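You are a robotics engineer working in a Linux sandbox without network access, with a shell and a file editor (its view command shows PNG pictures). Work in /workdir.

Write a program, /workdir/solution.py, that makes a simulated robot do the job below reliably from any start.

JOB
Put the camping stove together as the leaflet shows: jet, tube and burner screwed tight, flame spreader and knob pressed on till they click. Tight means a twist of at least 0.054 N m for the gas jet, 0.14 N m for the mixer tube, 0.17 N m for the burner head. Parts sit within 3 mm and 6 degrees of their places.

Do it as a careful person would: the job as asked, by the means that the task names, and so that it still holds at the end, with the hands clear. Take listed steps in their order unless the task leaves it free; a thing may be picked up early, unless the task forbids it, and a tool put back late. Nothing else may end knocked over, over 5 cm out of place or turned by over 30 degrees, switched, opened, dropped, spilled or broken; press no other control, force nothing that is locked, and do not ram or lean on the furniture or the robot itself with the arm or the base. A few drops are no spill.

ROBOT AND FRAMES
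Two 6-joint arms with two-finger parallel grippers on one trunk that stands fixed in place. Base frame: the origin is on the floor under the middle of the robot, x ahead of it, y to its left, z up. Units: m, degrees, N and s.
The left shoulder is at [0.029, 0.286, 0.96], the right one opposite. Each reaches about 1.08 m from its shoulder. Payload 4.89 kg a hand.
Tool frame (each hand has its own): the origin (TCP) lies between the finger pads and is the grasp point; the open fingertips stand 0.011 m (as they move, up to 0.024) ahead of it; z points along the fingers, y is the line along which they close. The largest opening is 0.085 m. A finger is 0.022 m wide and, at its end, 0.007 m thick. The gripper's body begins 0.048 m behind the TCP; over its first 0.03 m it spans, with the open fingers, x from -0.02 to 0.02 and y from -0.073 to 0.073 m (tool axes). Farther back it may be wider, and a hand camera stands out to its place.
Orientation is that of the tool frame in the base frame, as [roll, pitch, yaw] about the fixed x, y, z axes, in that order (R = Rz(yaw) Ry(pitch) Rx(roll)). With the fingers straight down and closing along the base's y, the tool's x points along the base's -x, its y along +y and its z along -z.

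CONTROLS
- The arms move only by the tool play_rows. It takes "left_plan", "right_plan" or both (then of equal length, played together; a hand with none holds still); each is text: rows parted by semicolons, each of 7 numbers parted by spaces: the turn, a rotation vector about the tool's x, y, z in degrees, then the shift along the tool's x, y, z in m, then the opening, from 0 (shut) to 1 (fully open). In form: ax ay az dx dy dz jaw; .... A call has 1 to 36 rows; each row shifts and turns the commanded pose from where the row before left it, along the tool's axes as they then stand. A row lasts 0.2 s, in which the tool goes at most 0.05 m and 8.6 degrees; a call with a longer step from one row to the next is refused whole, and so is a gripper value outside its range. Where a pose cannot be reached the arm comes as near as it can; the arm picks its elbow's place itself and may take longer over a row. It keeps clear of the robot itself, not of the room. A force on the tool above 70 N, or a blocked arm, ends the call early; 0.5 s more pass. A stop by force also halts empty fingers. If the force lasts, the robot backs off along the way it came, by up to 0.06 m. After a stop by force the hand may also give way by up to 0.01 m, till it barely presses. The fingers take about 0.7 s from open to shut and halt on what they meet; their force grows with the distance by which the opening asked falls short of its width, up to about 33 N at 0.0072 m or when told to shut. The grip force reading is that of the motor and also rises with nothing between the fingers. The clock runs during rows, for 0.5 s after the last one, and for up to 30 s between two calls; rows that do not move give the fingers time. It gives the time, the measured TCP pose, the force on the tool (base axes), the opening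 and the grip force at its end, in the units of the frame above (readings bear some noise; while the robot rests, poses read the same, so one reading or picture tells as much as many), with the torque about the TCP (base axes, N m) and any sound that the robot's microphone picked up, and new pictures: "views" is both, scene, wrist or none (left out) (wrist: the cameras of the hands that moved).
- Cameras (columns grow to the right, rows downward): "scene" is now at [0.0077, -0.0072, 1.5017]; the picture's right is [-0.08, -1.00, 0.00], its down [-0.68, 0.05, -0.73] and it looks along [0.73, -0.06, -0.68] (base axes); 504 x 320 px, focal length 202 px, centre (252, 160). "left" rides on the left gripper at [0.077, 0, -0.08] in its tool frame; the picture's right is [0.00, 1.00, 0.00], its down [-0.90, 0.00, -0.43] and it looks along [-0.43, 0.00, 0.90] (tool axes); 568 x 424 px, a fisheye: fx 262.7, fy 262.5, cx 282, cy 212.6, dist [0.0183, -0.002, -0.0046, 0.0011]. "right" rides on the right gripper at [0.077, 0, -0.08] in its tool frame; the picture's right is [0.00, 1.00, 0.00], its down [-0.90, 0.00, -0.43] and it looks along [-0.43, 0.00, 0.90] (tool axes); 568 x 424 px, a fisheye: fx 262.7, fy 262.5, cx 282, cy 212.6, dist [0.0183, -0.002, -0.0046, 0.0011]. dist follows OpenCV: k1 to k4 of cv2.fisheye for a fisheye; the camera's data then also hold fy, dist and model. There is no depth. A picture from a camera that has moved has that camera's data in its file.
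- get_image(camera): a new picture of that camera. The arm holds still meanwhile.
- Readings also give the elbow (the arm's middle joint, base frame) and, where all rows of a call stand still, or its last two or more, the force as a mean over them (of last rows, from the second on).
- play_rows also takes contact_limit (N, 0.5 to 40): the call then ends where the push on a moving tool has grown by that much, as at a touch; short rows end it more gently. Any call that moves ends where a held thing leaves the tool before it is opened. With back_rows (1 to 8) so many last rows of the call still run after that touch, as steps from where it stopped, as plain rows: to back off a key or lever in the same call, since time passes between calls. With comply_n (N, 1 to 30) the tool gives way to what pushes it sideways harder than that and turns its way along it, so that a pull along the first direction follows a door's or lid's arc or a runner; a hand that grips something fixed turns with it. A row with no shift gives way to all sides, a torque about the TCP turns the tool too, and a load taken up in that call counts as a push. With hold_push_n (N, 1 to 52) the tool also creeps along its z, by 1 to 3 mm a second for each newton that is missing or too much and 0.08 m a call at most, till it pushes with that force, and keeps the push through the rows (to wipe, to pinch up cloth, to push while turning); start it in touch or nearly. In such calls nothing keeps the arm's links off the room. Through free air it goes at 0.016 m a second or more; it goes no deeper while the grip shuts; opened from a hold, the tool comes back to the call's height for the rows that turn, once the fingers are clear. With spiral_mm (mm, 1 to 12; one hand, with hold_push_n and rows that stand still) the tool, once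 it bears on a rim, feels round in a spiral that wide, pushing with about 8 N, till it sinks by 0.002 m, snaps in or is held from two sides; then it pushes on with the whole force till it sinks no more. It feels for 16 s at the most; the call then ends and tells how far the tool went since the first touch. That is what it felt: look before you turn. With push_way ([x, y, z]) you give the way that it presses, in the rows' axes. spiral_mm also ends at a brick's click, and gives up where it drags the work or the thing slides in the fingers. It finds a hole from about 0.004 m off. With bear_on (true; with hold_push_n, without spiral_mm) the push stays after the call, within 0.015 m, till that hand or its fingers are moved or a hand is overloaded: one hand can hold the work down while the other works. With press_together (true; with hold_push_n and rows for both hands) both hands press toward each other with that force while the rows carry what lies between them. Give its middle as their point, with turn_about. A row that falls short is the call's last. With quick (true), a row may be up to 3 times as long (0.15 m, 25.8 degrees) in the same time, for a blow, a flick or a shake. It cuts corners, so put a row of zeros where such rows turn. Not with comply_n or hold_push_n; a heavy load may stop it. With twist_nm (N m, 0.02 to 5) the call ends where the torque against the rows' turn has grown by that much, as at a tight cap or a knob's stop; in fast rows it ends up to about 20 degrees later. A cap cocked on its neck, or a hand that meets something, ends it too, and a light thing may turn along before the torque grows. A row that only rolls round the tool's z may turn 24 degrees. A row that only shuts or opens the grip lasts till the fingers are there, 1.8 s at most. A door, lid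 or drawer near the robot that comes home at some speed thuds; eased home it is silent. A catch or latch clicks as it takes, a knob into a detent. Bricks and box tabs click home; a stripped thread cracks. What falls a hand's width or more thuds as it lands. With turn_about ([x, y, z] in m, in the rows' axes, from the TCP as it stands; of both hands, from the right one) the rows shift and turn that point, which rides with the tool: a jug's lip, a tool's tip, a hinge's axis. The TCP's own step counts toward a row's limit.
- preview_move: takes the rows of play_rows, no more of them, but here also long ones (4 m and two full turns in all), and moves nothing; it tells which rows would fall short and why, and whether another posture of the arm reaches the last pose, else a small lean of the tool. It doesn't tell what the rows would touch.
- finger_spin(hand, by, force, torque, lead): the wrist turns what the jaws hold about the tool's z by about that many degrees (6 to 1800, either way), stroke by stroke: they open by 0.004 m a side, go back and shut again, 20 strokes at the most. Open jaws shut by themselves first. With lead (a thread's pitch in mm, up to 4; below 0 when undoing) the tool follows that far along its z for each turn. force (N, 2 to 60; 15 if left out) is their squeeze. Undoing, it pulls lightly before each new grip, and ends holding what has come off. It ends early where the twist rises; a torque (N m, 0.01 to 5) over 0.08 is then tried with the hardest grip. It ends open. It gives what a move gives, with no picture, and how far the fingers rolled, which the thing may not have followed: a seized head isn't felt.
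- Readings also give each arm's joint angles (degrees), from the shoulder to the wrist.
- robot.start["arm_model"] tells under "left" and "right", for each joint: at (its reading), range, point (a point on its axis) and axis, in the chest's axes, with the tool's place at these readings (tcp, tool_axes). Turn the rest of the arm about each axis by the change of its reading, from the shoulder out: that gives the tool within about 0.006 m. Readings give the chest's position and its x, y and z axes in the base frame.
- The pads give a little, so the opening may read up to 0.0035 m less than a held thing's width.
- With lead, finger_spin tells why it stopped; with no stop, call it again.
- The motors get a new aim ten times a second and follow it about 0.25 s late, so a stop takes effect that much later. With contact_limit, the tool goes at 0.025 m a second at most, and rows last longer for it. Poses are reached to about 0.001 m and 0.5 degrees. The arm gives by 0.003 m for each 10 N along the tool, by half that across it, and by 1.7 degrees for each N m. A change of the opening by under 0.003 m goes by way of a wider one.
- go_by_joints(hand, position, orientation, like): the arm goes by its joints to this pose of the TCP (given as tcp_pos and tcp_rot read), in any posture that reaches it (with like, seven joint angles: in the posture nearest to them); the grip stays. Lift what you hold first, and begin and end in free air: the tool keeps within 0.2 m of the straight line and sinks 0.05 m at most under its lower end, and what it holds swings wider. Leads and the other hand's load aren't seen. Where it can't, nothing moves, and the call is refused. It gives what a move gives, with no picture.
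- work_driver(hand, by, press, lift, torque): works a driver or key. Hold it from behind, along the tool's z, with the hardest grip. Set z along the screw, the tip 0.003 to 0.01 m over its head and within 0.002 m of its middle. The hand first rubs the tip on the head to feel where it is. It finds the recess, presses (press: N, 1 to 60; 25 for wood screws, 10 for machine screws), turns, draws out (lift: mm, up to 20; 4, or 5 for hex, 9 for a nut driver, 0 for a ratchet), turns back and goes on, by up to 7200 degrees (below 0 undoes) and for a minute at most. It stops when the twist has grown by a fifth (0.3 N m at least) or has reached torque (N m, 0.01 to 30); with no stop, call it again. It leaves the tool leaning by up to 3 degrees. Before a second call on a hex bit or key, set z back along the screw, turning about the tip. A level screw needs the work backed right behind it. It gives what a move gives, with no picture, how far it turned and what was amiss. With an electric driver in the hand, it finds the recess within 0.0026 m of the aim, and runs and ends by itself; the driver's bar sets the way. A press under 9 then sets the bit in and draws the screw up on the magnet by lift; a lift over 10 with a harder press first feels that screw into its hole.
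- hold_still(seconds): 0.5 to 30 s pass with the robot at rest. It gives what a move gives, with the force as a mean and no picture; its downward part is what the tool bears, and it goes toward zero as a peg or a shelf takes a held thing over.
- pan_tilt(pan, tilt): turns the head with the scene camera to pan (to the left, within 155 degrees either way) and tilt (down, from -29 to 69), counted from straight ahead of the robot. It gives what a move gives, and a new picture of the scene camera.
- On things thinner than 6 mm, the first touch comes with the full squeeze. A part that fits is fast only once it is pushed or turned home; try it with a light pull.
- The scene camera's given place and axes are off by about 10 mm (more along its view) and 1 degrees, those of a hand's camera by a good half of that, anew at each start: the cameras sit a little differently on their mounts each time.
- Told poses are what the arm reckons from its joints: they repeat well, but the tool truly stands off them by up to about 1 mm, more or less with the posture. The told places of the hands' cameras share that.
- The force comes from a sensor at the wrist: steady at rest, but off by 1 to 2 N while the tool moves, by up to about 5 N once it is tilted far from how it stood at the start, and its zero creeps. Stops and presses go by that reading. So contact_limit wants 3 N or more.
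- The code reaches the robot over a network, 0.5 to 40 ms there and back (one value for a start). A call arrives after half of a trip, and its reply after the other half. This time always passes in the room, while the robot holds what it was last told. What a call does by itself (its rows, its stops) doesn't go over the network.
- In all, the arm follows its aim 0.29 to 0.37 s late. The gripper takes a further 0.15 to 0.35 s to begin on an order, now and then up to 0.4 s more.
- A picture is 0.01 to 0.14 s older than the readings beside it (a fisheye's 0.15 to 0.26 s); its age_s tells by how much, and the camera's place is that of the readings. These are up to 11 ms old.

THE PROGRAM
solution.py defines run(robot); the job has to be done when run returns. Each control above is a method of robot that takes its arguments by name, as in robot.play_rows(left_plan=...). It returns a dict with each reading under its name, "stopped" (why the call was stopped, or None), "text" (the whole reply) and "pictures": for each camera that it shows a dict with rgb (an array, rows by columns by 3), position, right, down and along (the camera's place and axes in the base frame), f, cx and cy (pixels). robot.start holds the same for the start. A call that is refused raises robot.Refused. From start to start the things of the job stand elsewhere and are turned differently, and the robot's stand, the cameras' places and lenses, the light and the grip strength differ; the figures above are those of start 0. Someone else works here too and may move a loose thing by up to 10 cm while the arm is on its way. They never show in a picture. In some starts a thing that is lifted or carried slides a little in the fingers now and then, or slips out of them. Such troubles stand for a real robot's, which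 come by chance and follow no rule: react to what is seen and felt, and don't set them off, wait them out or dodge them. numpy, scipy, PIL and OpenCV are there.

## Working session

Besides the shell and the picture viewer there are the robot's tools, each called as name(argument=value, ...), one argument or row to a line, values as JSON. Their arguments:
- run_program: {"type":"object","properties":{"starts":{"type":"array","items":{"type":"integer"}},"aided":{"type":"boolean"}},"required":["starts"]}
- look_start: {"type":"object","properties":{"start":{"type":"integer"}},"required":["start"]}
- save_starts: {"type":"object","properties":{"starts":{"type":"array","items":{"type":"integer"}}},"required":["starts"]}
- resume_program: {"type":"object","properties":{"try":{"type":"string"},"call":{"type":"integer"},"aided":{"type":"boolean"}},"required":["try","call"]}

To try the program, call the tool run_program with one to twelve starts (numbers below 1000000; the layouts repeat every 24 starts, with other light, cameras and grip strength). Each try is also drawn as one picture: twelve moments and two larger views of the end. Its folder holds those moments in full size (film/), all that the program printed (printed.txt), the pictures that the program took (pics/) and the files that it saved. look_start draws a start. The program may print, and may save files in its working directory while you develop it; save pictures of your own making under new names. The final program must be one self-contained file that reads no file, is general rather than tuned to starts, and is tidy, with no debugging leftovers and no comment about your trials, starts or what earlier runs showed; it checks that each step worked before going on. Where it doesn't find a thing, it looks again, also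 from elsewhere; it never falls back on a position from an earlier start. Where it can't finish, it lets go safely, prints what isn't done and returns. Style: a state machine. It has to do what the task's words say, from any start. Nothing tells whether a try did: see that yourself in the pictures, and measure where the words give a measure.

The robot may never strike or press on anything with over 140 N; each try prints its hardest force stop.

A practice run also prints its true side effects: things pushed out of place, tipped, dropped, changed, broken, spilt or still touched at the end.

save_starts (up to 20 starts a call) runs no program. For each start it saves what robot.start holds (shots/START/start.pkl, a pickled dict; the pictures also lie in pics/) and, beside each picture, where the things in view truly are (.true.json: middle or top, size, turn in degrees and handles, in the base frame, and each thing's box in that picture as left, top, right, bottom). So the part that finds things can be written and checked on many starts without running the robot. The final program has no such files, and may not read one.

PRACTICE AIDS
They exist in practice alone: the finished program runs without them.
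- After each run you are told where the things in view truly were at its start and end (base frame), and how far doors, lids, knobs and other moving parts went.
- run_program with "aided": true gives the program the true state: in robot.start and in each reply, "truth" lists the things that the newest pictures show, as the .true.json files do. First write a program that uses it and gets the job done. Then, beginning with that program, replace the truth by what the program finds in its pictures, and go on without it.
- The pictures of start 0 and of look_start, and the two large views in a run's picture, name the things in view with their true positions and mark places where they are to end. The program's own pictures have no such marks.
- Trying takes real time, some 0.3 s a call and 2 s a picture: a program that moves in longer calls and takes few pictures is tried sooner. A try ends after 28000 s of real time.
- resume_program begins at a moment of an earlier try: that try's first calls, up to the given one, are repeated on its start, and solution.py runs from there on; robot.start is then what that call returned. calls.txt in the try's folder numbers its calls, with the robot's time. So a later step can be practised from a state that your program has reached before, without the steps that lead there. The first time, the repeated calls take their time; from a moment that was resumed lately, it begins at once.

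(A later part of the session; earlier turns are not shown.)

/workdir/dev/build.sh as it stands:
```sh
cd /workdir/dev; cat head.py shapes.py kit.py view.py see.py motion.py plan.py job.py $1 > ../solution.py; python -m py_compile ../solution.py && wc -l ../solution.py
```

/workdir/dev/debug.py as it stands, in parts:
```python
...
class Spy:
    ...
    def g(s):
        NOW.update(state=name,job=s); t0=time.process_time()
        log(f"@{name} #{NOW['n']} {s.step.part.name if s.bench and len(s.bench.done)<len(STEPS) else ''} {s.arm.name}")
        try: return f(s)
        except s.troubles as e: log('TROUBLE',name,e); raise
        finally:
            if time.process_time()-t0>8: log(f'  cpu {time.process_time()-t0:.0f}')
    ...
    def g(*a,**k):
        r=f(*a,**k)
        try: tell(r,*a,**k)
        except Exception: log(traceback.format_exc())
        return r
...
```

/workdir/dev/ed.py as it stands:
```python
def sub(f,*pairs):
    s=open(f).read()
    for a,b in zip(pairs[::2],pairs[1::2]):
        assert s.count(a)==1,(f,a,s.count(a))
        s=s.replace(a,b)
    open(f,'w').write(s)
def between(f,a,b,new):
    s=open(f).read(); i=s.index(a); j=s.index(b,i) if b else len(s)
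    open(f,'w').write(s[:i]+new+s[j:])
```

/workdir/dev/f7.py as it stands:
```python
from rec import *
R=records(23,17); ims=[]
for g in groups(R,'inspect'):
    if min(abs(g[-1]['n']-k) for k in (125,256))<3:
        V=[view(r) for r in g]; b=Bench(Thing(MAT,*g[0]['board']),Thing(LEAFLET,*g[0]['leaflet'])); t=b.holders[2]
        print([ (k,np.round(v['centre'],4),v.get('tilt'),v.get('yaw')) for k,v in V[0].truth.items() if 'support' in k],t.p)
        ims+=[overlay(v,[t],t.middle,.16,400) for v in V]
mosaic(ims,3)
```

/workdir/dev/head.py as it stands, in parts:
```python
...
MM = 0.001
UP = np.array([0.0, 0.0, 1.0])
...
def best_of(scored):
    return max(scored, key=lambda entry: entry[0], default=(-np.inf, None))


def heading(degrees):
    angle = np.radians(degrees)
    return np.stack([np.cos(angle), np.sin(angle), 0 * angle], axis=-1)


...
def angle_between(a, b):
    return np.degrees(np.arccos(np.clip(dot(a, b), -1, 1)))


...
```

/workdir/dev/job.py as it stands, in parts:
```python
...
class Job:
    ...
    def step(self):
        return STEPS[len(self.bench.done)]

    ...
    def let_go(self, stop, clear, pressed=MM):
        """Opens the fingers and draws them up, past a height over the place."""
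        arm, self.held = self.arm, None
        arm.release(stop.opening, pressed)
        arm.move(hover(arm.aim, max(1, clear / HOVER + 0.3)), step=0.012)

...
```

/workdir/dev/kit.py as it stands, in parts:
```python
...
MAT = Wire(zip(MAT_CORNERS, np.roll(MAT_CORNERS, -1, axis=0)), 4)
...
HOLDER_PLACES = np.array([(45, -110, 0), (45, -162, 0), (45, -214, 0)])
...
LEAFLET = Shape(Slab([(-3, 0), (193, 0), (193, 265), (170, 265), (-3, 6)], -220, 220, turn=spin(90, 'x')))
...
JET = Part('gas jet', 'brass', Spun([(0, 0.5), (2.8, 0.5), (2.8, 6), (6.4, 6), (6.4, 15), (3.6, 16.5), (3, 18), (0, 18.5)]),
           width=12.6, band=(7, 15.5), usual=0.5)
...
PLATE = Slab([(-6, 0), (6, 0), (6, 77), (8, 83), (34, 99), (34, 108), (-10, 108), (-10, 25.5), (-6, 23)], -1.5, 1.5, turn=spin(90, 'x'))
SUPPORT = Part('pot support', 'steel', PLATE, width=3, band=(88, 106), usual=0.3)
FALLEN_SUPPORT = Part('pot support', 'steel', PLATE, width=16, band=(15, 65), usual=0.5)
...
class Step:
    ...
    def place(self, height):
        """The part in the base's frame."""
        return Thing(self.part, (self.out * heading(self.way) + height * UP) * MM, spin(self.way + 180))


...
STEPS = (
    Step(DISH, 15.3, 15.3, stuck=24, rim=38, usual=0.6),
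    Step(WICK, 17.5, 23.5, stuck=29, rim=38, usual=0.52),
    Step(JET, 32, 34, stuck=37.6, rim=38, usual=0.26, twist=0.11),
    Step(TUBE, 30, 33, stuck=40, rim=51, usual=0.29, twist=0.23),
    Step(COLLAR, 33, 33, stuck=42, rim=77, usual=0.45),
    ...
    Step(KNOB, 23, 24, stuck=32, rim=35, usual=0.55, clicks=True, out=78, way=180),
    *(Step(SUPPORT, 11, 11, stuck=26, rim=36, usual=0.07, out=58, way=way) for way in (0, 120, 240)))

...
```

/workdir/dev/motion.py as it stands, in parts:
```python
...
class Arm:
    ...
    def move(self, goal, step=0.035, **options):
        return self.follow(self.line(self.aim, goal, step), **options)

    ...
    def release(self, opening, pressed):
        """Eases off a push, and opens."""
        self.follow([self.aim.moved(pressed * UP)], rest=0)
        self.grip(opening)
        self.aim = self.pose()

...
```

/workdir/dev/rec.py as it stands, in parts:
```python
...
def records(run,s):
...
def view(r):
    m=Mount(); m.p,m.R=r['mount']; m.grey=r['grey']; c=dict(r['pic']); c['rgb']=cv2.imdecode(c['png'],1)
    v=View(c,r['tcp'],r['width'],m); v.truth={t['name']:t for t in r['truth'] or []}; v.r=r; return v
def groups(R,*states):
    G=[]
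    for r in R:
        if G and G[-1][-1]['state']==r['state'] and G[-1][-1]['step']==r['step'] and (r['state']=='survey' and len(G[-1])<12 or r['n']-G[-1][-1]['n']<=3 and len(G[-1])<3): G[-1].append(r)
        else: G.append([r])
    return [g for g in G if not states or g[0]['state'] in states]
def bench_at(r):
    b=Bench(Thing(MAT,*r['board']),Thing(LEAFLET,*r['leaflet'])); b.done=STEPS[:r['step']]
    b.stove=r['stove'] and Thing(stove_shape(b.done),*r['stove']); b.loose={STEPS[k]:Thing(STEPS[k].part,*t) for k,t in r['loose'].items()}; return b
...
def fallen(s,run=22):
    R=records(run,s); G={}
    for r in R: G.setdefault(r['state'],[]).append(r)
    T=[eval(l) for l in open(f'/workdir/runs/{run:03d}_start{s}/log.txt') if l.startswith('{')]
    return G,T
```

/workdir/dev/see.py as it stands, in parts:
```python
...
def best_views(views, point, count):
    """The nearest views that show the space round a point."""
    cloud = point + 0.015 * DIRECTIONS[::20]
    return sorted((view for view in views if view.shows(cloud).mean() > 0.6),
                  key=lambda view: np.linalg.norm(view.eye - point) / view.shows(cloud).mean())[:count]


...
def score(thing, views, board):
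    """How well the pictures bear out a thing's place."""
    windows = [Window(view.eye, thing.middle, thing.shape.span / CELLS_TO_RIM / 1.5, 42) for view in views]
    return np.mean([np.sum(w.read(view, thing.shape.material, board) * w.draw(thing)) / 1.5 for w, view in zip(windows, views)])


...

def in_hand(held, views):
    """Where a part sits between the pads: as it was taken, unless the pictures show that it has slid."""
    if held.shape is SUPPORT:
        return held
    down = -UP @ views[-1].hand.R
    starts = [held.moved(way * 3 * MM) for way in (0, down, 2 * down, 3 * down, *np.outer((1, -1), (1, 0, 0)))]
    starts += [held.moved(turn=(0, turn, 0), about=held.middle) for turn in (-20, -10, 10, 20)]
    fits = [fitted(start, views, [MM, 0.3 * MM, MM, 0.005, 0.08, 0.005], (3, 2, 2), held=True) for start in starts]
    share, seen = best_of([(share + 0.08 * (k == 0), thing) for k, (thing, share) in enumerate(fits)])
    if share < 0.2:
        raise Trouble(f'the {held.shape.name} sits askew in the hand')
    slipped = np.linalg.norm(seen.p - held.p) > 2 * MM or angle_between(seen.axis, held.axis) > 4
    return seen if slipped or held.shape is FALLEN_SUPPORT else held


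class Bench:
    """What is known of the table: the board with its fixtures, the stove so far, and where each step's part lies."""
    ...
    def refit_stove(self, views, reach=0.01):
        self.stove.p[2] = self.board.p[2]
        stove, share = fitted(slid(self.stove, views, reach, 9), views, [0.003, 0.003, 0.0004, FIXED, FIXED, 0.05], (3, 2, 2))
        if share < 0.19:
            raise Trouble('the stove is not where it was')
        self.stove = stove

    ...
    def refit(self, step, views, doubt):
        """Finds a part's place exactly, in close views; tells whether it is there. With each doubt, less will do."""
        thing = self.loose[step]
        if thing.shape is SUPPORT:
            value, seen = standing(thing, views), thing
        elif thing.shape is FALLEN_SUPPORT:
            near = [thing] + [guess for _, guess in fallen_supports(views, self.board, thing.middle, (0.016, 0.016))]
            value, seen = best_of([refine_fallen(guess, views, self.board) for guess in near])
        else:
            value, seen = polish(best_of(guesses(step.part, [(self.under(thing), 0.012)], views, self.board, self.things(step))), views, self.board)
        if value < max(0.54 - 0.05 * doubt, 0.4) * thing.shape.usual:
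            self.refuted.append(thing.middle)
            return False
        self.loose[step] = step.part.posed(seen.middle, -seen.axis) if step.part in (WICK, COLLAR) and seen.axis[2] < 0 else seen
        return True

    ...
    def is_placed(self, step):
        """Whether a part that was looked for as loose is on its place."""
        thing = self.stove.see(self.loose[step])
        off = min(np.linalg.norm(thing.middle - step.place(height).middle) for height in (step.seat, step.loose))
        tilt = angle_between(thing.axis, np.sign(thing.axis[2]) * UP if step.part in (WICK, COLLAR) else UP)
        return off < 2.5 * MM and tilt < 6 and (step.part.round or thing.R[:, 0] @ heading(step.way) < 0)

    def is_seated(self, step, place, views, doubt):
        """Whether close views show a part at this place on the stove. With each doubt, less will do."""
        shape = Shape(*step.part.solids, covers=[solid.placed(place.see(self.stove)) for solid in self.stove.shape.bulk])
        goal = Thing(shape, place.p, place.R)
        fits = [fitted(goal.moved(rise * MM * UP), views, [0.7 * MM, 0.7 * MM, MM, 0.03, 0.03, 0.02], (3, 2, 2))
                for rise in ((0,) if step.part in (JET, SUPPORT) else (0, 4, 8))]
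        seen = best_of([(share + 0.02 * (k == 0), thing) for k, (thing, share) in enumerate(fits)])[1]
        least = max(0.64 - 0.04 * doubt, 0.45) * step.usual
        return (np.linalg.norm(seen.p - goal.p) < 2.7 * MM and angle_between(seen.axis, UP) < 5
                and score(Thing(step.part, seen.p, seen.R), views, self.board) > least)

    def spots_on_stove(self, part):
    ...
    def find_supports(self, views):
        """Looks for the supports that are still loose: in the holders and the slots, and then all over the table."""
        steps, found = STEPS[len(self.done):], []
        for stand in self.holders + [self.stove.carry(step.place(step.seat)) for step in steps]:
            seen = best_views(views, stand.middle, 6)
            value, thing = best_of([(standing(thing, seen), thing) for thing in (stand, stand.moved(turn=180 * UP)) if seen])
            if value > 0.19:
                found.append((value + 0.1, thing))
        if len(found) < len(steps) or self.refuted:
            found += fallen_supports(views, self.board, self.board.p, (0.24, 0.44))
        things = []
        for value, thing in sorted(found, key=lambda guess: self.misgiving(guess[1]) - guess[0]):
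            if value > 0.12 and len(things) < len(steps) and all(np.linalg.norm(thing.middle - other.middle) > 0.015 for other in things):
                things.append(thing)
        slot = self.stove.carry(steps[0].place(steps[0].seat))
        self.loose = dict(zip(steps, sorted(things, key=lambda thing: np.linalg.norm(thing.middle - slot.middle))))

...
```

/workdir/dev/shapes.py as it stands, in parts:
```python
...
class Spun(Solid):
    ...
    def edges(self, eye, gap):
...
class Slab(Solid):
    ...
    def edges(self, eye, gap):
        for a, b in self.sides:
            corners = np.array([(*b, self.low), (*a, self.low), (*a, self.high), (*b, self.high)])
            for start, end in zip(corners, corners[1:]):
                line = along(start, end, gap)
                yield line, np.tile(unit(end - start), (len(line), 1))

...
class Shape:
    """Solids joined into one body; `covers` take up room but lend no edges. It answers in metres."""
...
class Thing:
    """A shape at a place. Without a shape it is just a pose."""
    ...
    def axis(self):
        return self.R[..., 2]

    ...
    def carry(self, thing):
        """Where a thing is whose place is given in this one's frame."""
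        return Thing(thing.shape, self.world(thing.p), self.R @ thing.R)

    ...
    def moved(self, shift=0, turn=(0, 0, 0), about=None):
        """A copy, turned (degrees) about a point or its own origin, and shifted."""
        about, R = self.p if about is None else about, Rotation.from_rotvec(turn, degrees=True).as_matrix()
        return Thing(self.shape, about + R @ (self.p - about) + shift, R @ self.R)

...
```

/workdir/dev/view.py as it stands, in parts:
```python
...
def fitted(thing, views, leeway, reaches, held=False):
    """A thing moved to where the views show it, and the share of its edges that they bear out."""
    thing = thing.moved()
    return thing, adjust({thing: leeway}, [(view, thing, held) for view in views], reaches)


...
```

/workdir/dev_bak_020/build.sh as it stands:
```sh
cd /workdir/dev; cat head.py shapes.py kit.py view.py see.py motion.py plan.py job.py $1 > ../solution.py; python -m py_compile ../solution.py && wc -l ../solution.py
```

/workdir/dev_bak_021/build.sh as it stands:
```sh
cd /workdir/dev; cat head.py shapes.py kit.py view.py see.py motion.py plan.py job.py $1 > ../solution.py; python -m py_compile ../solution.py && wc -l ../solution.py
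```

View /tmp/a.png

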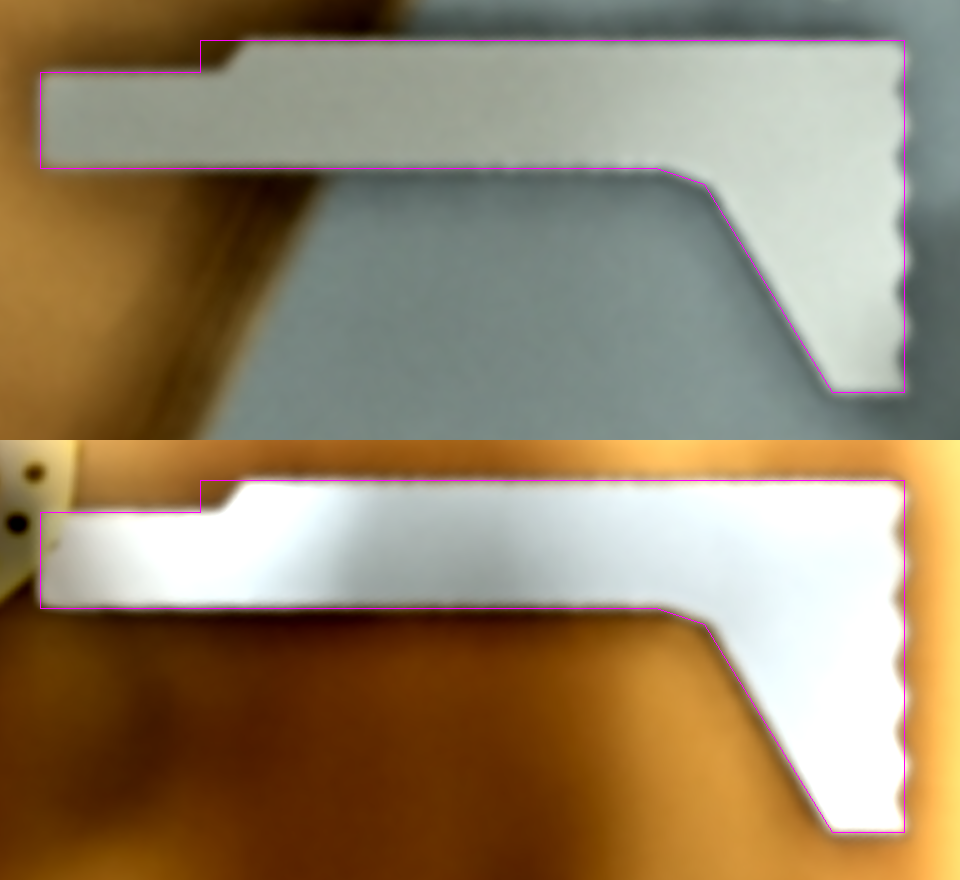

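```bash
cd /workdir/dev; export OMP_NUM_THREADS=1 OPENBLAS_NUM_THREADS=1; python - <<'E'
from rec import *
R=records(23,17)
print([(g[0]['state'],g[0]['step'],g[0]['n'],len(g)) for g in groups(R)])
E
sed -n 118,127p /workdir/runs/023_start17/log.txt | cut -c1-200; cat debug.py
```

```text
[('survey', None, 5, 12), ('pick', 0, 33, 1), ('pick', 0, 46, 1), ('survey', 0, 61, 12), ('inspect', 0, 91, 3), ('pick', 0, 97, 1), ('insert', 0, 107, 2), ('check', 0, 120, 3), ('inspect', 1, 128, 3), ('survey', 1, 139, 12), ('inspect', 1, 168, 3), ('pick', 1, 174, 1), ('insert', 1, 183, 2), ('check', 1, 195, 3), ('inspect', 2, 203, 3), ('pick', 2, 209, 1), ('inspect', 2, 228, 3), ('pick', 2, 234, 1), ('set_down', 2, 246, 2), ('inspect', 2, 259, 3), ('survey', 2, 270, 12), ('survey', 2, 299, 3), ('inspect', 2, 306, 3), ('survey', 2, 317, 12), ('survey', 2, 346, 3), ('inspect', 2, 354, 3), ('survey', 2, 364, 12), ('survey', 2, 393, 3), ('inspect', 2, 400, 3), ('pick', 2, 406, 1), ('insert', 2, 413, 2), ('check', 2, 426, 3)]
  plan rough right c0.7 tilt 0/0 roll 1/81 open 15/15 held [  0.     0.   112.62] to 120
  #125 L 291.2 n26  p=0.4707,0.3909,0.9986 r=-179.9,0.1,-165.3 F=0.2,-0.2,-0.8 Tz=0.01 w=0.0851  
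@inspect #125 pot support right
  #126 R 296.3 n21  p=0.9195,-0.2622,0.8764 r=180.0,-0.2,61.7 F=-0.2,0.1,-0.5 Tz=-0.01 w=0.0847  
  #127 R 297.7 n4  p=0.9195,-0.2622,0.8765 r=180.0,-0.2,61.7 F=-0.2,0.0,-0.5 Tz=0.0 w=0.0847  
  #129 R 300.2 n9  p=0.9194,-0.2621,0.876 r=179.9,0.1,-178.5 F=0.0,0.6,-0.3 Tz=-0.02 w=0.0847  
  #131 R 302.7 n9  p=0.9193,-0.2622,0.8763 r=-179.5,0.0,-58.8 F=-0.4,0.4,-0.4 Tz=-0.01 w=0.0847  
  refit False [ 919.48 -264.22  804.65] tilt 0 score 0.44 sh 0.12 ([0.932, -0.265, 0.805], 1)
TROUBLE inspect the pot support is no longer where it was
@recover #132 pot support right


import pickle, time, traceback, os, resource
np.set_printoptions(precision=2, suppress=True, linewidth=220)
LOG=open('log.txt','w')
def log(*a):
    print(*a,file=LOG,flush=True)
KNOWN=('time_s','left_','right_','chest','head pan','left joints','right joints','stopped')
TRUTH={}; ALLSUP=[]; REC=[]; NOW={'state':'','job':None,'n':0,'pics':0}
def note(r):
    for t in r.get('truth') or []:
        if t['name']=='pot support':
            ALLSUP.append(t)
            j=NOW['job']
            if j and j.bench and len(j.bench.done)<len(STEPS) and (m:=(j.arm.pose().carry(j.held) if j.held else j.bench.loose.get(j.step))):
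                if t is not min((x for x in r['truth'] if x['name']=='pot support'),key=lambda x:np.linalg.norm(x['centre']-m.middle)): continue
        TRUTH[t['name']]=t
class Spy:
    def __init__(s,robot):
        s.r=robot; s.start=robot.start; s.Refused=robot.Refused; note(robot.start)
    def __getattr__(s,name):
        def f(**kw):
            try: r=getattr(s.r,name)(**kw)
            except s.Refused as e: log('REFUSED',name,e,kw); raise
            NOW['n']+=1; note(r); NOW['last']=r
            h='left' if 'left_plan' in kw or kw.get('hand')=='left' else 'right' if 'right_plan' in kw or kw.get('hand')=='right' else None
            if h and name!='preview_move':
                o=' '.join(f'{k[:4]}={v:.3g}' for k,v in kw.items() if not k.endswith('plan') and k!='push_way')
                ex=' | '.join(l for l in r['text'].split('\n') if not l.startswith(KNOWN+('hardest','stops so')))
                j=lambda k:','.join(str(v) for v in r[h+'_'+k])
                log(f"  #{NOW['n']} {h[0].upper()} {r['time_s']} n{kw[h+'_plan'].count(';')+1} {o} p={j('tcp_pos')} r={j('tcp_rot')} F={j('wrist_force')} Tz={r[h+'_wrist_torque'][2]} w={r[h+'_width']}",(r['stopped'] or '').replace('the force on the tool changed by as much as was asked','TOUCH').split(';')[0][:110],ex[:200])
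            return r
        return f
def pr(t): return t and (t.p.copy(),t.R.copy())
def _state(name):
    f=getattr(Job,name)
    def g(s):
        NOW.update(state=name,job=s); t0=time.process_time()
        log(f"@{name} #{NOW['n']} {s.step.part.name if s.bench and len(s.bench.done)<len(STEPS) else ''} {s.arm.name}")
        try: return f(s)
        except s.troubles as e: log('TROUBLE',name,e); raise
        finally:
            if time.process_time()-t0>8: log(f'  cpu {time.process_time()-t0:.0f}')
    g.__name__=name; setattr(Job,name,g)
for _n in 'begin survey choose inspect pick set_down insert check screw press recover finish'.split(): _state(_n)
def _after(owner,name,tell):
    f=owner[name] if isinstance(owner,dict) else getattr(owner,name)
    def g(*a,**k):
        r=f(*a,**k)
        try: tell(r,*a,**k)
        except Exception: log(traceback.format_exc())
        return r
    owner.__setitem__(name,g) if isinstance(owner,dict) else setattr(owner,name,g)
def tilt(t): return round(float(angle_between(t.axis,UP)))
def _look(v,arm):
    j=NOW['job']; b=j.bench; c=dict(NOW['last']['pictures'][arm.name]); c['png']=cv2.imencode('.png',c.pop('rgb'),[cv2.IMWRITE_PNG_COMPRESSION,1])[1]
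    REC.append(dict(n=NOW['n'],state=NOW['state'],hand=arm.name,pic=c,tcp=v.hand.p.copy(),width=v.width,mount=pr(arm.mount),grey=arm.mount.grey,truth=NOW['last'].get('truth'),held=pr(j.held),
        step=b and len(b.done),board=b and pr(b.board),stove=b and pr(b.stove),loose=b and {STEPS.index(k):pr(t) for k,t in b.loose.items()},nsteps=len(STEPS),leaflet=b and pr(b.fixtures[0])))
    with open('views.pkl','ab') as f: pickle.dump(REC.pop(),f)
_after(Arm,'look',_look)
def _plan(m,s,roughly=False):
    log('  plan'+' rough'*roughly, m and f"{m.arm.name} c{m.cost:.1f} tilt {180-tilt(m.pick.at)}/{180-tilt(m.put.at)} roll {m.arm.roll(m.pick.at):.0f}/{m.arm.roll(m.put.at):.0f} open {m.pick.opening*1000:.0f}/{m.put.opening*1000:.0f} held {m.pick.at.see(m.pick.thing).p*1000} to {m.socket.way if m.socket else ('down',m.put.thing.p*1000,tilt(m.put.thing))}")
_after(Job,'plan',_plan)
def _refit(r,b,step,views,doubt):
    t=b.loose[step]; log('  refit',r,t.middle*1000,'tilt',tilt(t),'score %.2f'%(score(t,views,b.board)/t.shape.usual),'sh %.2f'%fitted(t,views,[1e-5]*6,(2,))[1],TRUTH.get(t.shape.name) and (TRUTH[t.shape.name]['centre'],TRUTH[t.shape.name]['tilt']))
_after(Bench,'refit',_refit)
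_after(Bench,'refit_stove',lambda r,b,views,reach=0:log('  stove',b.stove.p*1000,'yaw %.1f'%bearing(b.stove.R[:,0]),'share %.2f'%fitted(b.stove,views,[1e-5]*6,(2,))[1],TRUTH.get('stove base') and (TRUTH['stove base']['centre'],TRUTH['stove base']['yaw'])))
_after(Bench,'find_parts',lambda r,b,views,st:log('  found',b.board.p*1000,' '.join(f'{k.part.name[-4:]}{np.int32(t.middle*1000)}t{tilt(t)}' for k,t in b.loose.items() if k.part.round)))
_after(Bench,'find_supports',lambda r,b,views:log('  supports',' '.join(f'{np.int32(t.middle*1000)}t{tilt(t)}y{bearing(t.R[:,0]):.0f}' for k,t in b.loose.items()),sorted({(*t['centre'],t['tilt']) for t in ALLSUP[-12:]})))
_after(Bench,'still_there',lambda r,b,t,v:log('  still',r,'%.2f'%(score(t,[v],b.board)/t.shape.usual),'shown %.2f'%v.shows(t.skin(3*MM)).mean()))
_after(Bench,'is_seated',lambda r,b,step,h,v,d:log('  seated',r,TRUTH.get(step.part.name) and [TRUTH[step.part.name][k] for k in('centre','tilt','foot_top_z')]))
_after(globals(),'in_hand',lambda r,h,v:r is h or log('  SLID',(r.p-h.p)*1000,turn_of(r.R@h.R.T),'now',v[-1].hand.carry(r).world(np.array([0,0,0]) +(r.shape.middle if r.shape.round else [.012,0,.054]))*1000,tilt(v[-1].hand.carry(r)),TRUTH.get(r.shape.name) and [TRUTH[r.shape.name][k] for k in('centre','tilt')]))
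_after(Job,'lower',lambda r,s,put,rise,offset=0,aimed=0:log('  LOWER',s.held.shape.name,'offset',offset*1000,'miss',(s.arm.pose().carry(s.held).p-put.thing.p)*1000,'push',r,'aimed %.1f'%(aimed*1000)))
_after(globals(),'plan_strokes',lambda r,*a:log('  strokes',r and (r[0].name,180-tilt(r[1].at),round(float(r[0].roll(r[1].at))),r[2],r[1].opening)))
def run(robot):
    t0=time.time()
    try: Job(Spy(robot)).run()
    except Exception: log(traceback.format_exc()); raise
    finally: log('END',NOW['n'],'calls',round(time.time()-t0),'s real',round(time.process_time()),'cpu',resource.getrusage(0).ru_maxrss//1024,'MB')
```

```bash
cd /workdir/dev; export OMP_NUM_THREADS=1 OPENBLAS_NUM_THREADS=1; sed -i "s/min(abs(g\[-1\]\['n'\]-k) for k in (125,256))<3/g[0]['n'] in (128,259)/" f7.py; python f7.py
```

```text
[('pot support', array([ 0.93, -0.27,  0.81]), 1, -180.0)] [ 0.92 -0.26  0.75]
[('pot support', array([ 0.86, -0.01,  0.82]), 2, 119.0)] [ 0.92 -0.26  0.75]
```

View /tmp/a.png

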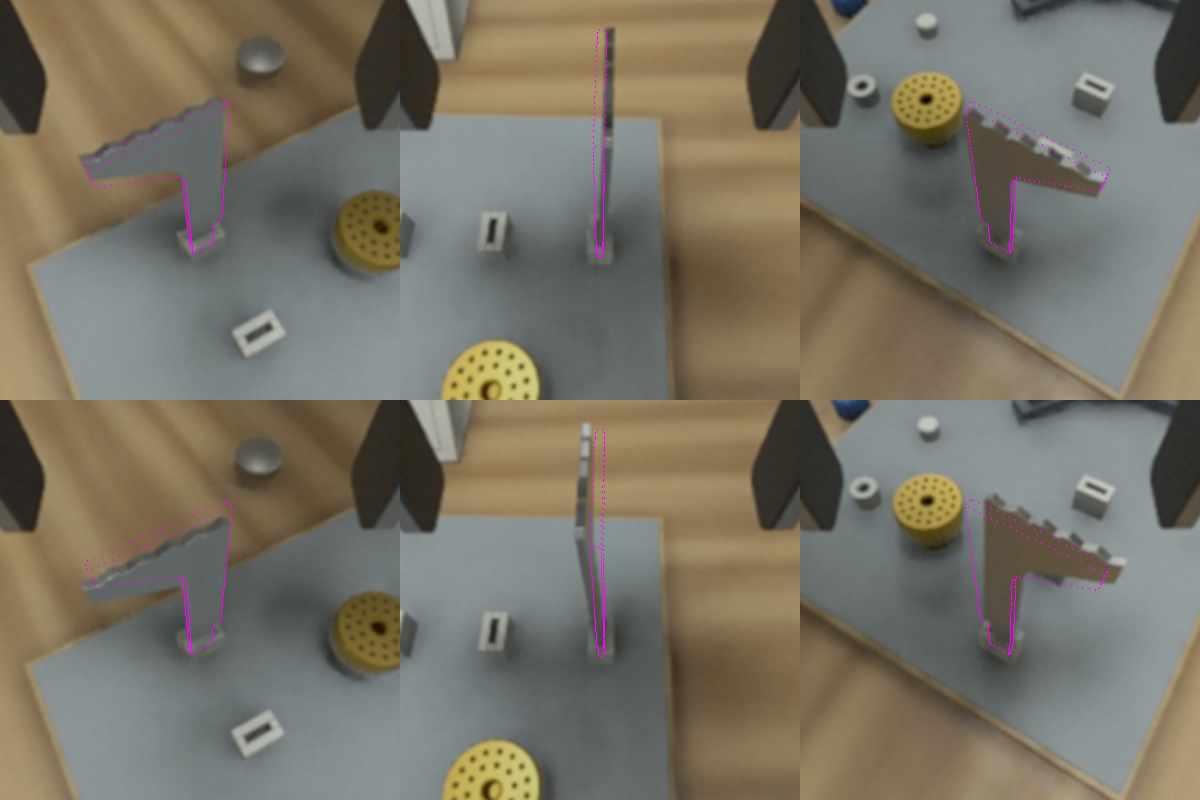

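```bash
cd /workdir/dev; export OMP_NUM_THREADS=1 OPENBLAS_NUM_THREADS=1; cat > f3.py <<'E'
from rec import *
def standing(thing, views):
    starts = [thing.moved(turn=(x, y, 0)) for x, y in product((-2.2, 0, 2.2), repeat=2)]
    return best_of([fitted(start, views, [0.5 * MM] * 3 + [0.02, 0.02, 0.04], (8, 5, 3, 2, 2))[::-1] for start in starts])
def st(t,V,b):
    sh,f=standing(t,V)
    return '%.2f/%.2f(%.1f)'%(sh,score(f,V,b.board),angle_between(f.axis,UP))
if sys.argv[1]=='0':
  for s in (5,6,9,10,12,14):
    G,T=fallen(s); b=bench_at(G['after'][0]); line=f'{s}'
    for key in ('survey','after'):
        V=[view(r) for r in G[key]]; line+=' '+key
        for p in HOLDER_PLACES:
            t=b.board.carry(Thing(SUPPORT,p*MM)); W=best_views(V,t.middle,6); line+=' '+st(t,W,b)
            if key=='survey' and p[1]==-162: line+=' (rev '+st(t.moved(turn=180*UP),W,b)+')'
    print(line,flush=True)
else:
  for run,s in [(23,17),(23,10),(23,14),(23,15)]+[(21,s) for s in (3,7,26,28,32,46)]+[(20,1),(20,11)]:
    line=f'{s}'
    for g in groups(records(run,s),'inspect'):
        if g[0]['step']<9 and run<23: continue
        b=Bench(Thing(MAT,*g[0]['board']),Thing(LEAFLET,*g[0]['leaflet'])); V=[view(r) for r in g]; t=Thing(SUPPORT,*g[0]['loose'][g[0]['step']])
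        if t.axis[2]<.9: continue
        line+=f" #{g[0]['n']} "+st(t,V,b)
        if run==23 and s==17: line+=' [absent '+st(b.holders[1],V,b)+' rev '+st(t.moved(turn=180*UP),V,b)+']'
    print(line,flush=True)
E
(time python f3.py 0) > /tmp/o0 2>&1 & python f3.py 1; wait; cat /tmp/o0
```

```text
17 #128 0.34/0.16(1.3) [absent 0.10/0.01(0.8) rev 0.20/0.09(2.1)] #168 0.34/0.15(1.8) [absent 0.09/0.00(1.7) rev 0.20/0.08(3.5)] #259 0.31/0.15(2.9) [absent 0.08/0.01(2.7) rev 0.18/0.09(2.7)] #306 0.30/0.14(2.9) [absent 0.08/0.01(1.6) rev 0.16/0.08(3.0)] #400 0.31/0.15(3.1) [absent 0.08/0.00(1.8) rev 0.18/0.09(2.7)]
10 #90 0.33/0.15(1.0) #155 0.26/0.10(2.0)
14 #85 0.38/0.16(1.7)
15 #88 0.32/0.14(1.3)
3 #1008 0.30/0.17(2.7) #1031 0.31/0.17(0.3) #1064 0.38/0.14(2.6) #1100 0.30/0.14(2.7)
7 #513 0.26/0.15(2.7) #548 0.28/0.11(2.8) #583 0.26/0.10(2.7)
26 #580 0.26/0.09(2.4) #608 0.24/0.12(1.1) #644 0.26/0.12(2.5) #677 0.25/0.13(2.5) #717 0.25/0.13(2.5)
28 #697 0.36/0.10(2.8) #720 0.34/0.11(2.8) #754 0.35/0.14(2.8) #790 0.36/0.15(2.9)
32 #548 0.33/0.14(2.5) #574 0.37/0.12(2.0) #610 0.37/0.11(2.4) #645 0.38/0.10(2.5)
46 #895 0.35/0.09(2.8) #928 0.30/0.16(2.6) #963 0.34/0.10(2.8)
1 #531 0.33/0.09(2.6) #566 0.35/0.15(2.7) #601 0.32/0.12(2.5)
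11 #575 0.40/0.12(2.4) #610 0.35/0.17(2.9) #645 0.36/0.10(2.8)
5 survey 0.34/0.13(1.4) 0.32/0.12(1.2) (rev 0.16/0.07(3.3)) 0.32/0.16(1.4) after 0.09/-0.00(3.2) 0.10/-0.01(2.6) 0.10/-0.01(3.3)
6 survey 0.30/0.16(1.3) 0.26/0.11(1.0) (rev 0.15/0.06(3.3)) 0.33/0.11(1.4) after 0.10/-0.02(3.8) 0.11/-0.01(0.7) 0.10/-0.01(2.1)
9 survey 0.30/0.14(1.2) 0.26/0.11(1.2) (rev 0.16/0.06(3.1)) 0.25/0.10(1.0) after 0.07/-0.02(2.4) 0.09/-0.01(2.2) 0.07/-0.01(2.5)
10 survey 0.38/0.11(1.0) 0.39/0.12(1.0) (rev 0.17/0.05(2.8)) 0.34/0.17(1.0) after 0.11/0.01(2.1) 0.09/-0.01(4.5) 0.10/-0.00(4.0)
12 survey 0.26/0.12(1.0) 0.31/0.09(0.9) (rev 0.19/0.05(2.1)) 0.37/0.13(1.2) after 0.10/-0.00(0.1) 0.06/-0.02(3.6) 0.09/-0.01(3.1)
14 survey 0.32/0.13(1.2) 0.36/0.11(1.3) (rev 0.16/0.04(2.7)) 0.38/0.15(1.3) after 0.13/-0.01(0.4) 0.13/-0.00(2.8) 0.14/0.00(1.3)

real	0m30.229s
user	0m29.666s
sys	0m0.171s
```

```bash
cd /workdir/dev; export OMP_NUM_THREADS=1 OPENBLAS_NUM_THREADS=1; cat > f8.py <<'E'
from rec import *
def standing(thing, views):
    starts = [thing.moved(turn=(x, y, 0)) for x, y in product((-2.2, 0, 2.2), repeat=2)]
    return best_of([fitted(start, views, [0.5 * MM] * 3 + [0.02, 0.02, 0.04], (8, 5, 3, 2, 2))[::-1] for start in starts])
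def st(t,V,b):
    sh,f=standing(t,V)
    return '%.2f(%.1f,%.1f)'%(sh,angle_between(f.axis,UP),np.linalg.norm(f.p-t.p)*1000)
L=[(21,s) for s in (3,7,26,28,32,46)]+[(20,1),(20,11),(20,0),(20,16)]
for run,s in L[int(sys.argv[1])::2]:
    line=f'{s}'
    for g in groups(records(run,s),'check'):
        if g[0]['step']<9: continue
        b=bench_at(g[0]); V=[view(r) for r in g]; b.refit_stove(V); k=g[0]['step']; t=b.stove.carry(STEPS[k].place(11))
        line+=f" | {st(t,V,b)} up {st(t.moved(6*MM*UP),V,b)} rev {st(t.moved(turn=180*UP),V,b)}"
        if k<11: line+=' abs '+st(b.stove.carry(STEPS[k+1].place(11)),V,b)
    print(line,flush=True)
E
python f8.py 0 > /tmp/o0 2>&1 & python f8.py 1; wait; cat /tmp/o0
```

```text
7 | 0.30(0.3,0.9) up 0.21(0.2,0.6) rev 0.15(3.1,1.1) abs 0.08(0.7,0.8) | 0.33(0.2,0.4) up 0.25(0.9,0.8) rev 0.12(3.0,0.5) abs 0.10(2.9,1.2) | 0.27(1.5,0.9) up 0.22(2.2,1.2) rev 0.14(2.3,0.4)
28 | 0.43(2.0,0.7) up 0.34(2.1,0.5) rev 0.16(3.7,0.9) abs 0.06(2.1,0.5) | 0.34(1.7,0.5) up 0.24(2.4,0.6) rev 0.14(2.3,0.8) abs 0.15(2.9,0.2) | 0.37(0.2,0.6) up 0.27(0.3,0.3) rev 0.20(1.9,2.0)
46 | 0.32(0.1,0.9) up 0.25(0.2,0.5) rev 0.16(3.1,0.8) abs 0.09(2.8,0.2) | 0.36(1.6,0.5) up 0.25(2.2,0.6) rev 0.14(2.9,1.3) abs 0.09(2.3,0.4) | 0.34(1.8,0.7) up 0.24(2.1,0.7) rev 0.18(3.0,1.0)
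11 | 0.41(0.9,0.4) up 0.29(1.5,0.4) rev 0.16(3.1,1.3) abs 0.10(3.8,0.6) | 0.47(2.1,0.7) up 0.33(1.8,0.2) rev 0.15(3.6,0.9) abs 0.10(3.4,0.3) | 0.44(0.9,0.7) up 0.32(0.8,0.6) rev 0.20(2.1,1.7)
16 | 0.42(1.4,0.4) up 0.34(0.8,1.0) rev 0.18(2.7,1.0) abs 0.08(3.7,0.5) | 0.42(1.3,0.3) up 0.31(1.4,0.5) rev 0.19(2.1,2.0) abs 0.08(2.9,0.3) | 0.43(1.8,0.4) up 0.33(2.5,1.2) rev 0.22(2.3,2.2)
3 | 0.30(1.2,0.6) up 0.24(1.5,0.5) rev 0.15(2.8,0.6) abs 0.08(3.0,0.4) | 0.32(1.9,0.7) up 0.26(1.6,0.8) rev 0.16(3.2,0.8) abs 0.11(3.2,0.1) | 0.30(0.5,0.4) up 0.24(0.5,0.4) rev 0.16(2.2,1.3)
26 | 0.28(1.1,0.3) up 0.22(0.4,0.7) rev 0.12(3.8,0.3) abs 0.07(2.9,0.8) | 0.31(1.9,0.6) up 0.22(2.0,0.5) rev 0.14(1.2,0.8) abs 0.07(2.3,0.2) | 0.25(0.5,1.0) up 0.17(1.7,0.7) rev 0.12(3.2,0.7)
32 | 0.34(2.3,1.0) up 0.25(2.3,0.3) rev 0.16(3.4,1.2) abs 0.08(3.6,0.5) | 0.41(0.9,0.9) up 0.28(1.0,0.4) rev 0.19(2.4,1.5) abs 0.09(3.6,0.9) | 0.37(1.6,0.6) up 0.27(1.8,0.8) rev 0.18(2.8,1.5)
1 | 0.35(2.0,0.8) up 0.27(2.3,0.3) rev 0.18(3.5,0.8) abs 0.09(2.3,0.6) | 0.41(0.1,0.8) up 0.31(0.6,0.6) rev 0.17(2.2,1.8) abs 0.08(1.7,0.2) | 0.34(1.0,0.6) up 0.27(1.1,0.5) rev 0.18(2.6,1.5)
0 | 0.38(2.3,0.6) up 0.28(2.7,0.4) rev 0.18(3.8,0.6) abs 0.08(3.6,0.5) | 0.41(2.0,0.6) up 0.32(2.0,0.4) rev 0.23(2.4,2.5) abs 0.07(2.0,0.5) | 0.40(2.0,0.9) up 0.30(1.7,1.0) rev 0.18(3.4,0.6)
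```

```bash
cd /workdir/dev; export OMP_NUM_THREADS=1 OPENBLAS_NUM_THREADS=1; cat ed.py; python - <<'E'
from ed import *
between('see.py','def standing(','def in_hand(','''def standing(thing, views):
    """Fits a support to the pictures in a holder or a slot, where it may lean; gives it after its share of edges."""
    starts = [thing.moved(turn=(x, y, 0)) for x, y in product((-2.2, 0, 2.2), repeat=2)]
    return best_of([fitted(start, views, [0.5 * MM] * 3 + [0.02, 0.02, 0.04], (8, 5, 3, 2, 2))[::-1] for start in starts])


''')
sub('see.py','value, seen = standing(thing, views), thing','value, seen = standing(thing, views)',
 'best_of([(standing(thing, seen), thing) for thing','best_of([standing(thing, seen) for thing',
 'return off < 2.5 * MM and tilt < 6 and (step.part.round or thing.R[:, 0] @ heading(step.way) < 0)',
 'return tilt < 6 and (off < 2.5 * MM if step.part.round else off < 5 * MM and thing.R[:, 0] @ heading(step.way) < 0)',
 '''        shape = Shape(*step.part.solids, covers''','''        least = max(0.64 - 0.04 * doubt, 0.45) * step.usual
        if step.part is SUPPORT:
            return standing(place, views)[0] > max(least, standing(place.moved(6 * MM * UP), views)[0])
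        shape = Shape(*step.part.solids, covers''',
 '(0,) if step.part in (JET, SUPPORT) else','(0,) if step.part is JET else',
 '''        least = max(0.64 - 0.04 * doubt, 0.45) * step.usual
        return (np''','''        return (np''')
sub('kit.py','band=(88, 106), usual=0.3)','band=(88, 106), usual=0.35)','usual=0.07,','usual=0.32,')
sub('job.py','''        arm, self.held = self.arm, None
        arm.release(stop.opening, pressed)
''','''        arm, held, self.held = self.arm, self.held, None
        arm.release(stop.opening, pressed)
        if held and held.shape is FALLEN_SUPPORT:
            arm.move(arm.aim.moved(-0.02 * arm.aim.axis), step=0.012, rest=0)
''')
E
grep -n "def standing" -A8 see.py; cat sum.py; cat head.py
```

```text
def sub(f,*pairs):
    s=open(f).read()
    for a,b in zip(pairs[::2],pairs[1::2]):
        assert s.count(a)==1,(f,a,s.count(a))
        s=s.replace(a,b)
    open(f,'w').write(s)
def between(f,a,b,new):
    s=open(f).read(); i=s.index(a); j=s.index(b,i) if b else len(s)
    open(f,'w').write(s[:i]+new+s[j:])
321:def standing(thing, views):
322-    """Fits a support to the pictures in a holder or a slot, where it may lean; gives it after its share of edges."""
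323-    starts = [thing.moved(turn=(x, y, 0)) for x, y in product((-2.2, 0, 2.2), repeat=2)]
324-    return best_of([fitted(start, views, [0.5 * MM] * 3 + [0.02, 0.02, 0.04], (8, 5, 3, 2, 2))[::-1] for start in starts])
325-
326-
327-def in_hand(held, views):
328-    """Where a part sits between the pads: as it was taken, unless the pictures show that it has slid."""
329-    if held.shape is SUPPORT:
import sys,glob,re
# one line per run with notable events; usage: sum.py RUN [starts]
for d in sorted(glob.glob(f'/workdir/runs/{int(sys.argv[1]):03d}_start*')):
    if sys.argv[2:] and d.split('start')[1] not in sys.argv[2:]: continue
    out=[]; part=''; low=0; n=''
    for l in open(d+'/log.txt'):
        l=l.rstrip()
        if l.startswith('@'):
            w=l.split(); n=w[1]; p=w[-2] if len(w)>3 else ''
            if low>1: out.append(f'{part}:{low}pecks')
            low=0; part=p
            if w[0] in('@set_down','@press'): out.append(f'{w[0]}{n}:{p}')
        elif 'LOWER' in l: low+=1
        elif l.startswith('TROUBLE'): out.append(f'\n    {n} {l[8:110]}')
        elif l.startswith(('END','REFUSED','Traceback')) or 'Error' in l: out.append(l[:200])
        elif l.startswith('  plan') and 'rough' not in l and (m:=re.search(r' c([0-9.]+) tilt (\S+)',l)) and float(m[1])>3: out.append(f'{part}:c{m[1]},t{m[2]}')
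        elif 'SLID' in l: out.append(f'{part}:{n}{l[1:]}')
        elif 'still False' in l: out.append(f'{part}:{n}{l[7:18]}')
        elif 'thud' in l or 'crack' in l: out.append(f'{part}:{l.split()[0]}'+('THUD' if 'thud' in l else 'CRACK'))
        elif l.startswith('  cpu') and int(l.split()[1])>45: out.append(part+l[1:])
    print(d.split('/')[-1],' '.join(out))
"""Puts the camping stove together: finds each part with the hands' cameras, fits it by touch and checks it."""
from copy import copy
from dataclasses import dataclass, replace
from functools import cache
from itertools import product

import cv2
import numpy as np
from scipy.spatial.transform import Rotation

MM = 0.001
UP = np.array([0.0, 0.0, 1.0])


class Trouble(Exception):
    """A step went otherwise than planned."""


def unit(v):
    return v / np.maximum(np.linalg.norm(v, axis=-1, keepdims=True), 1e-12)


def dot(a, b):
    return np.sum(a * b, axis=-1)


def ramp(value, low, high):
    return np.clip((value - low) / (high - low), 0, 1)


def best_of(scored):
    return max(scored, key=lambda entry: entry[0], default=(-np.inf, None))


def heading(degrees):
    angle = np.radians(degrees)
    return np.stack([np.cos(angle), np.sin(angle), 0 * angle], axis=-1)


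def bearing(v):
    return np.degrees(np.arctan2(v[..., 1], v[..., 0]))


def angle_between(a, b):
    return np.degrees(np.arccos(np.clip(dot(a, b), -1, 1)))


def spin(degrees, about='z'):
    return Rotation.from_rotvec(np.multiply.outer(degrees, np.eye(3)['xyz'.index(about)]), degrees=True).as_matrix()


def turn_of(R):
    return Rotation.from_matrix(R).as_rotvec(degrees=True)


def axes_along(z):
    """Axes whose z points this way."""
    x = unit(np.cross(z, (0.6, 0.64, 0.48)))
    return np.column_stack([x, np.cross(z, x), z])


def disc(radius):
    return cv2.getStructuringElement(cv2.MORPH_ELLIPSE, (2 * radius + 1,) * 2)
```

```bash
cd /workdir/dev; sh build.sh debug.py
```

```text
1970 ../solution.py
```

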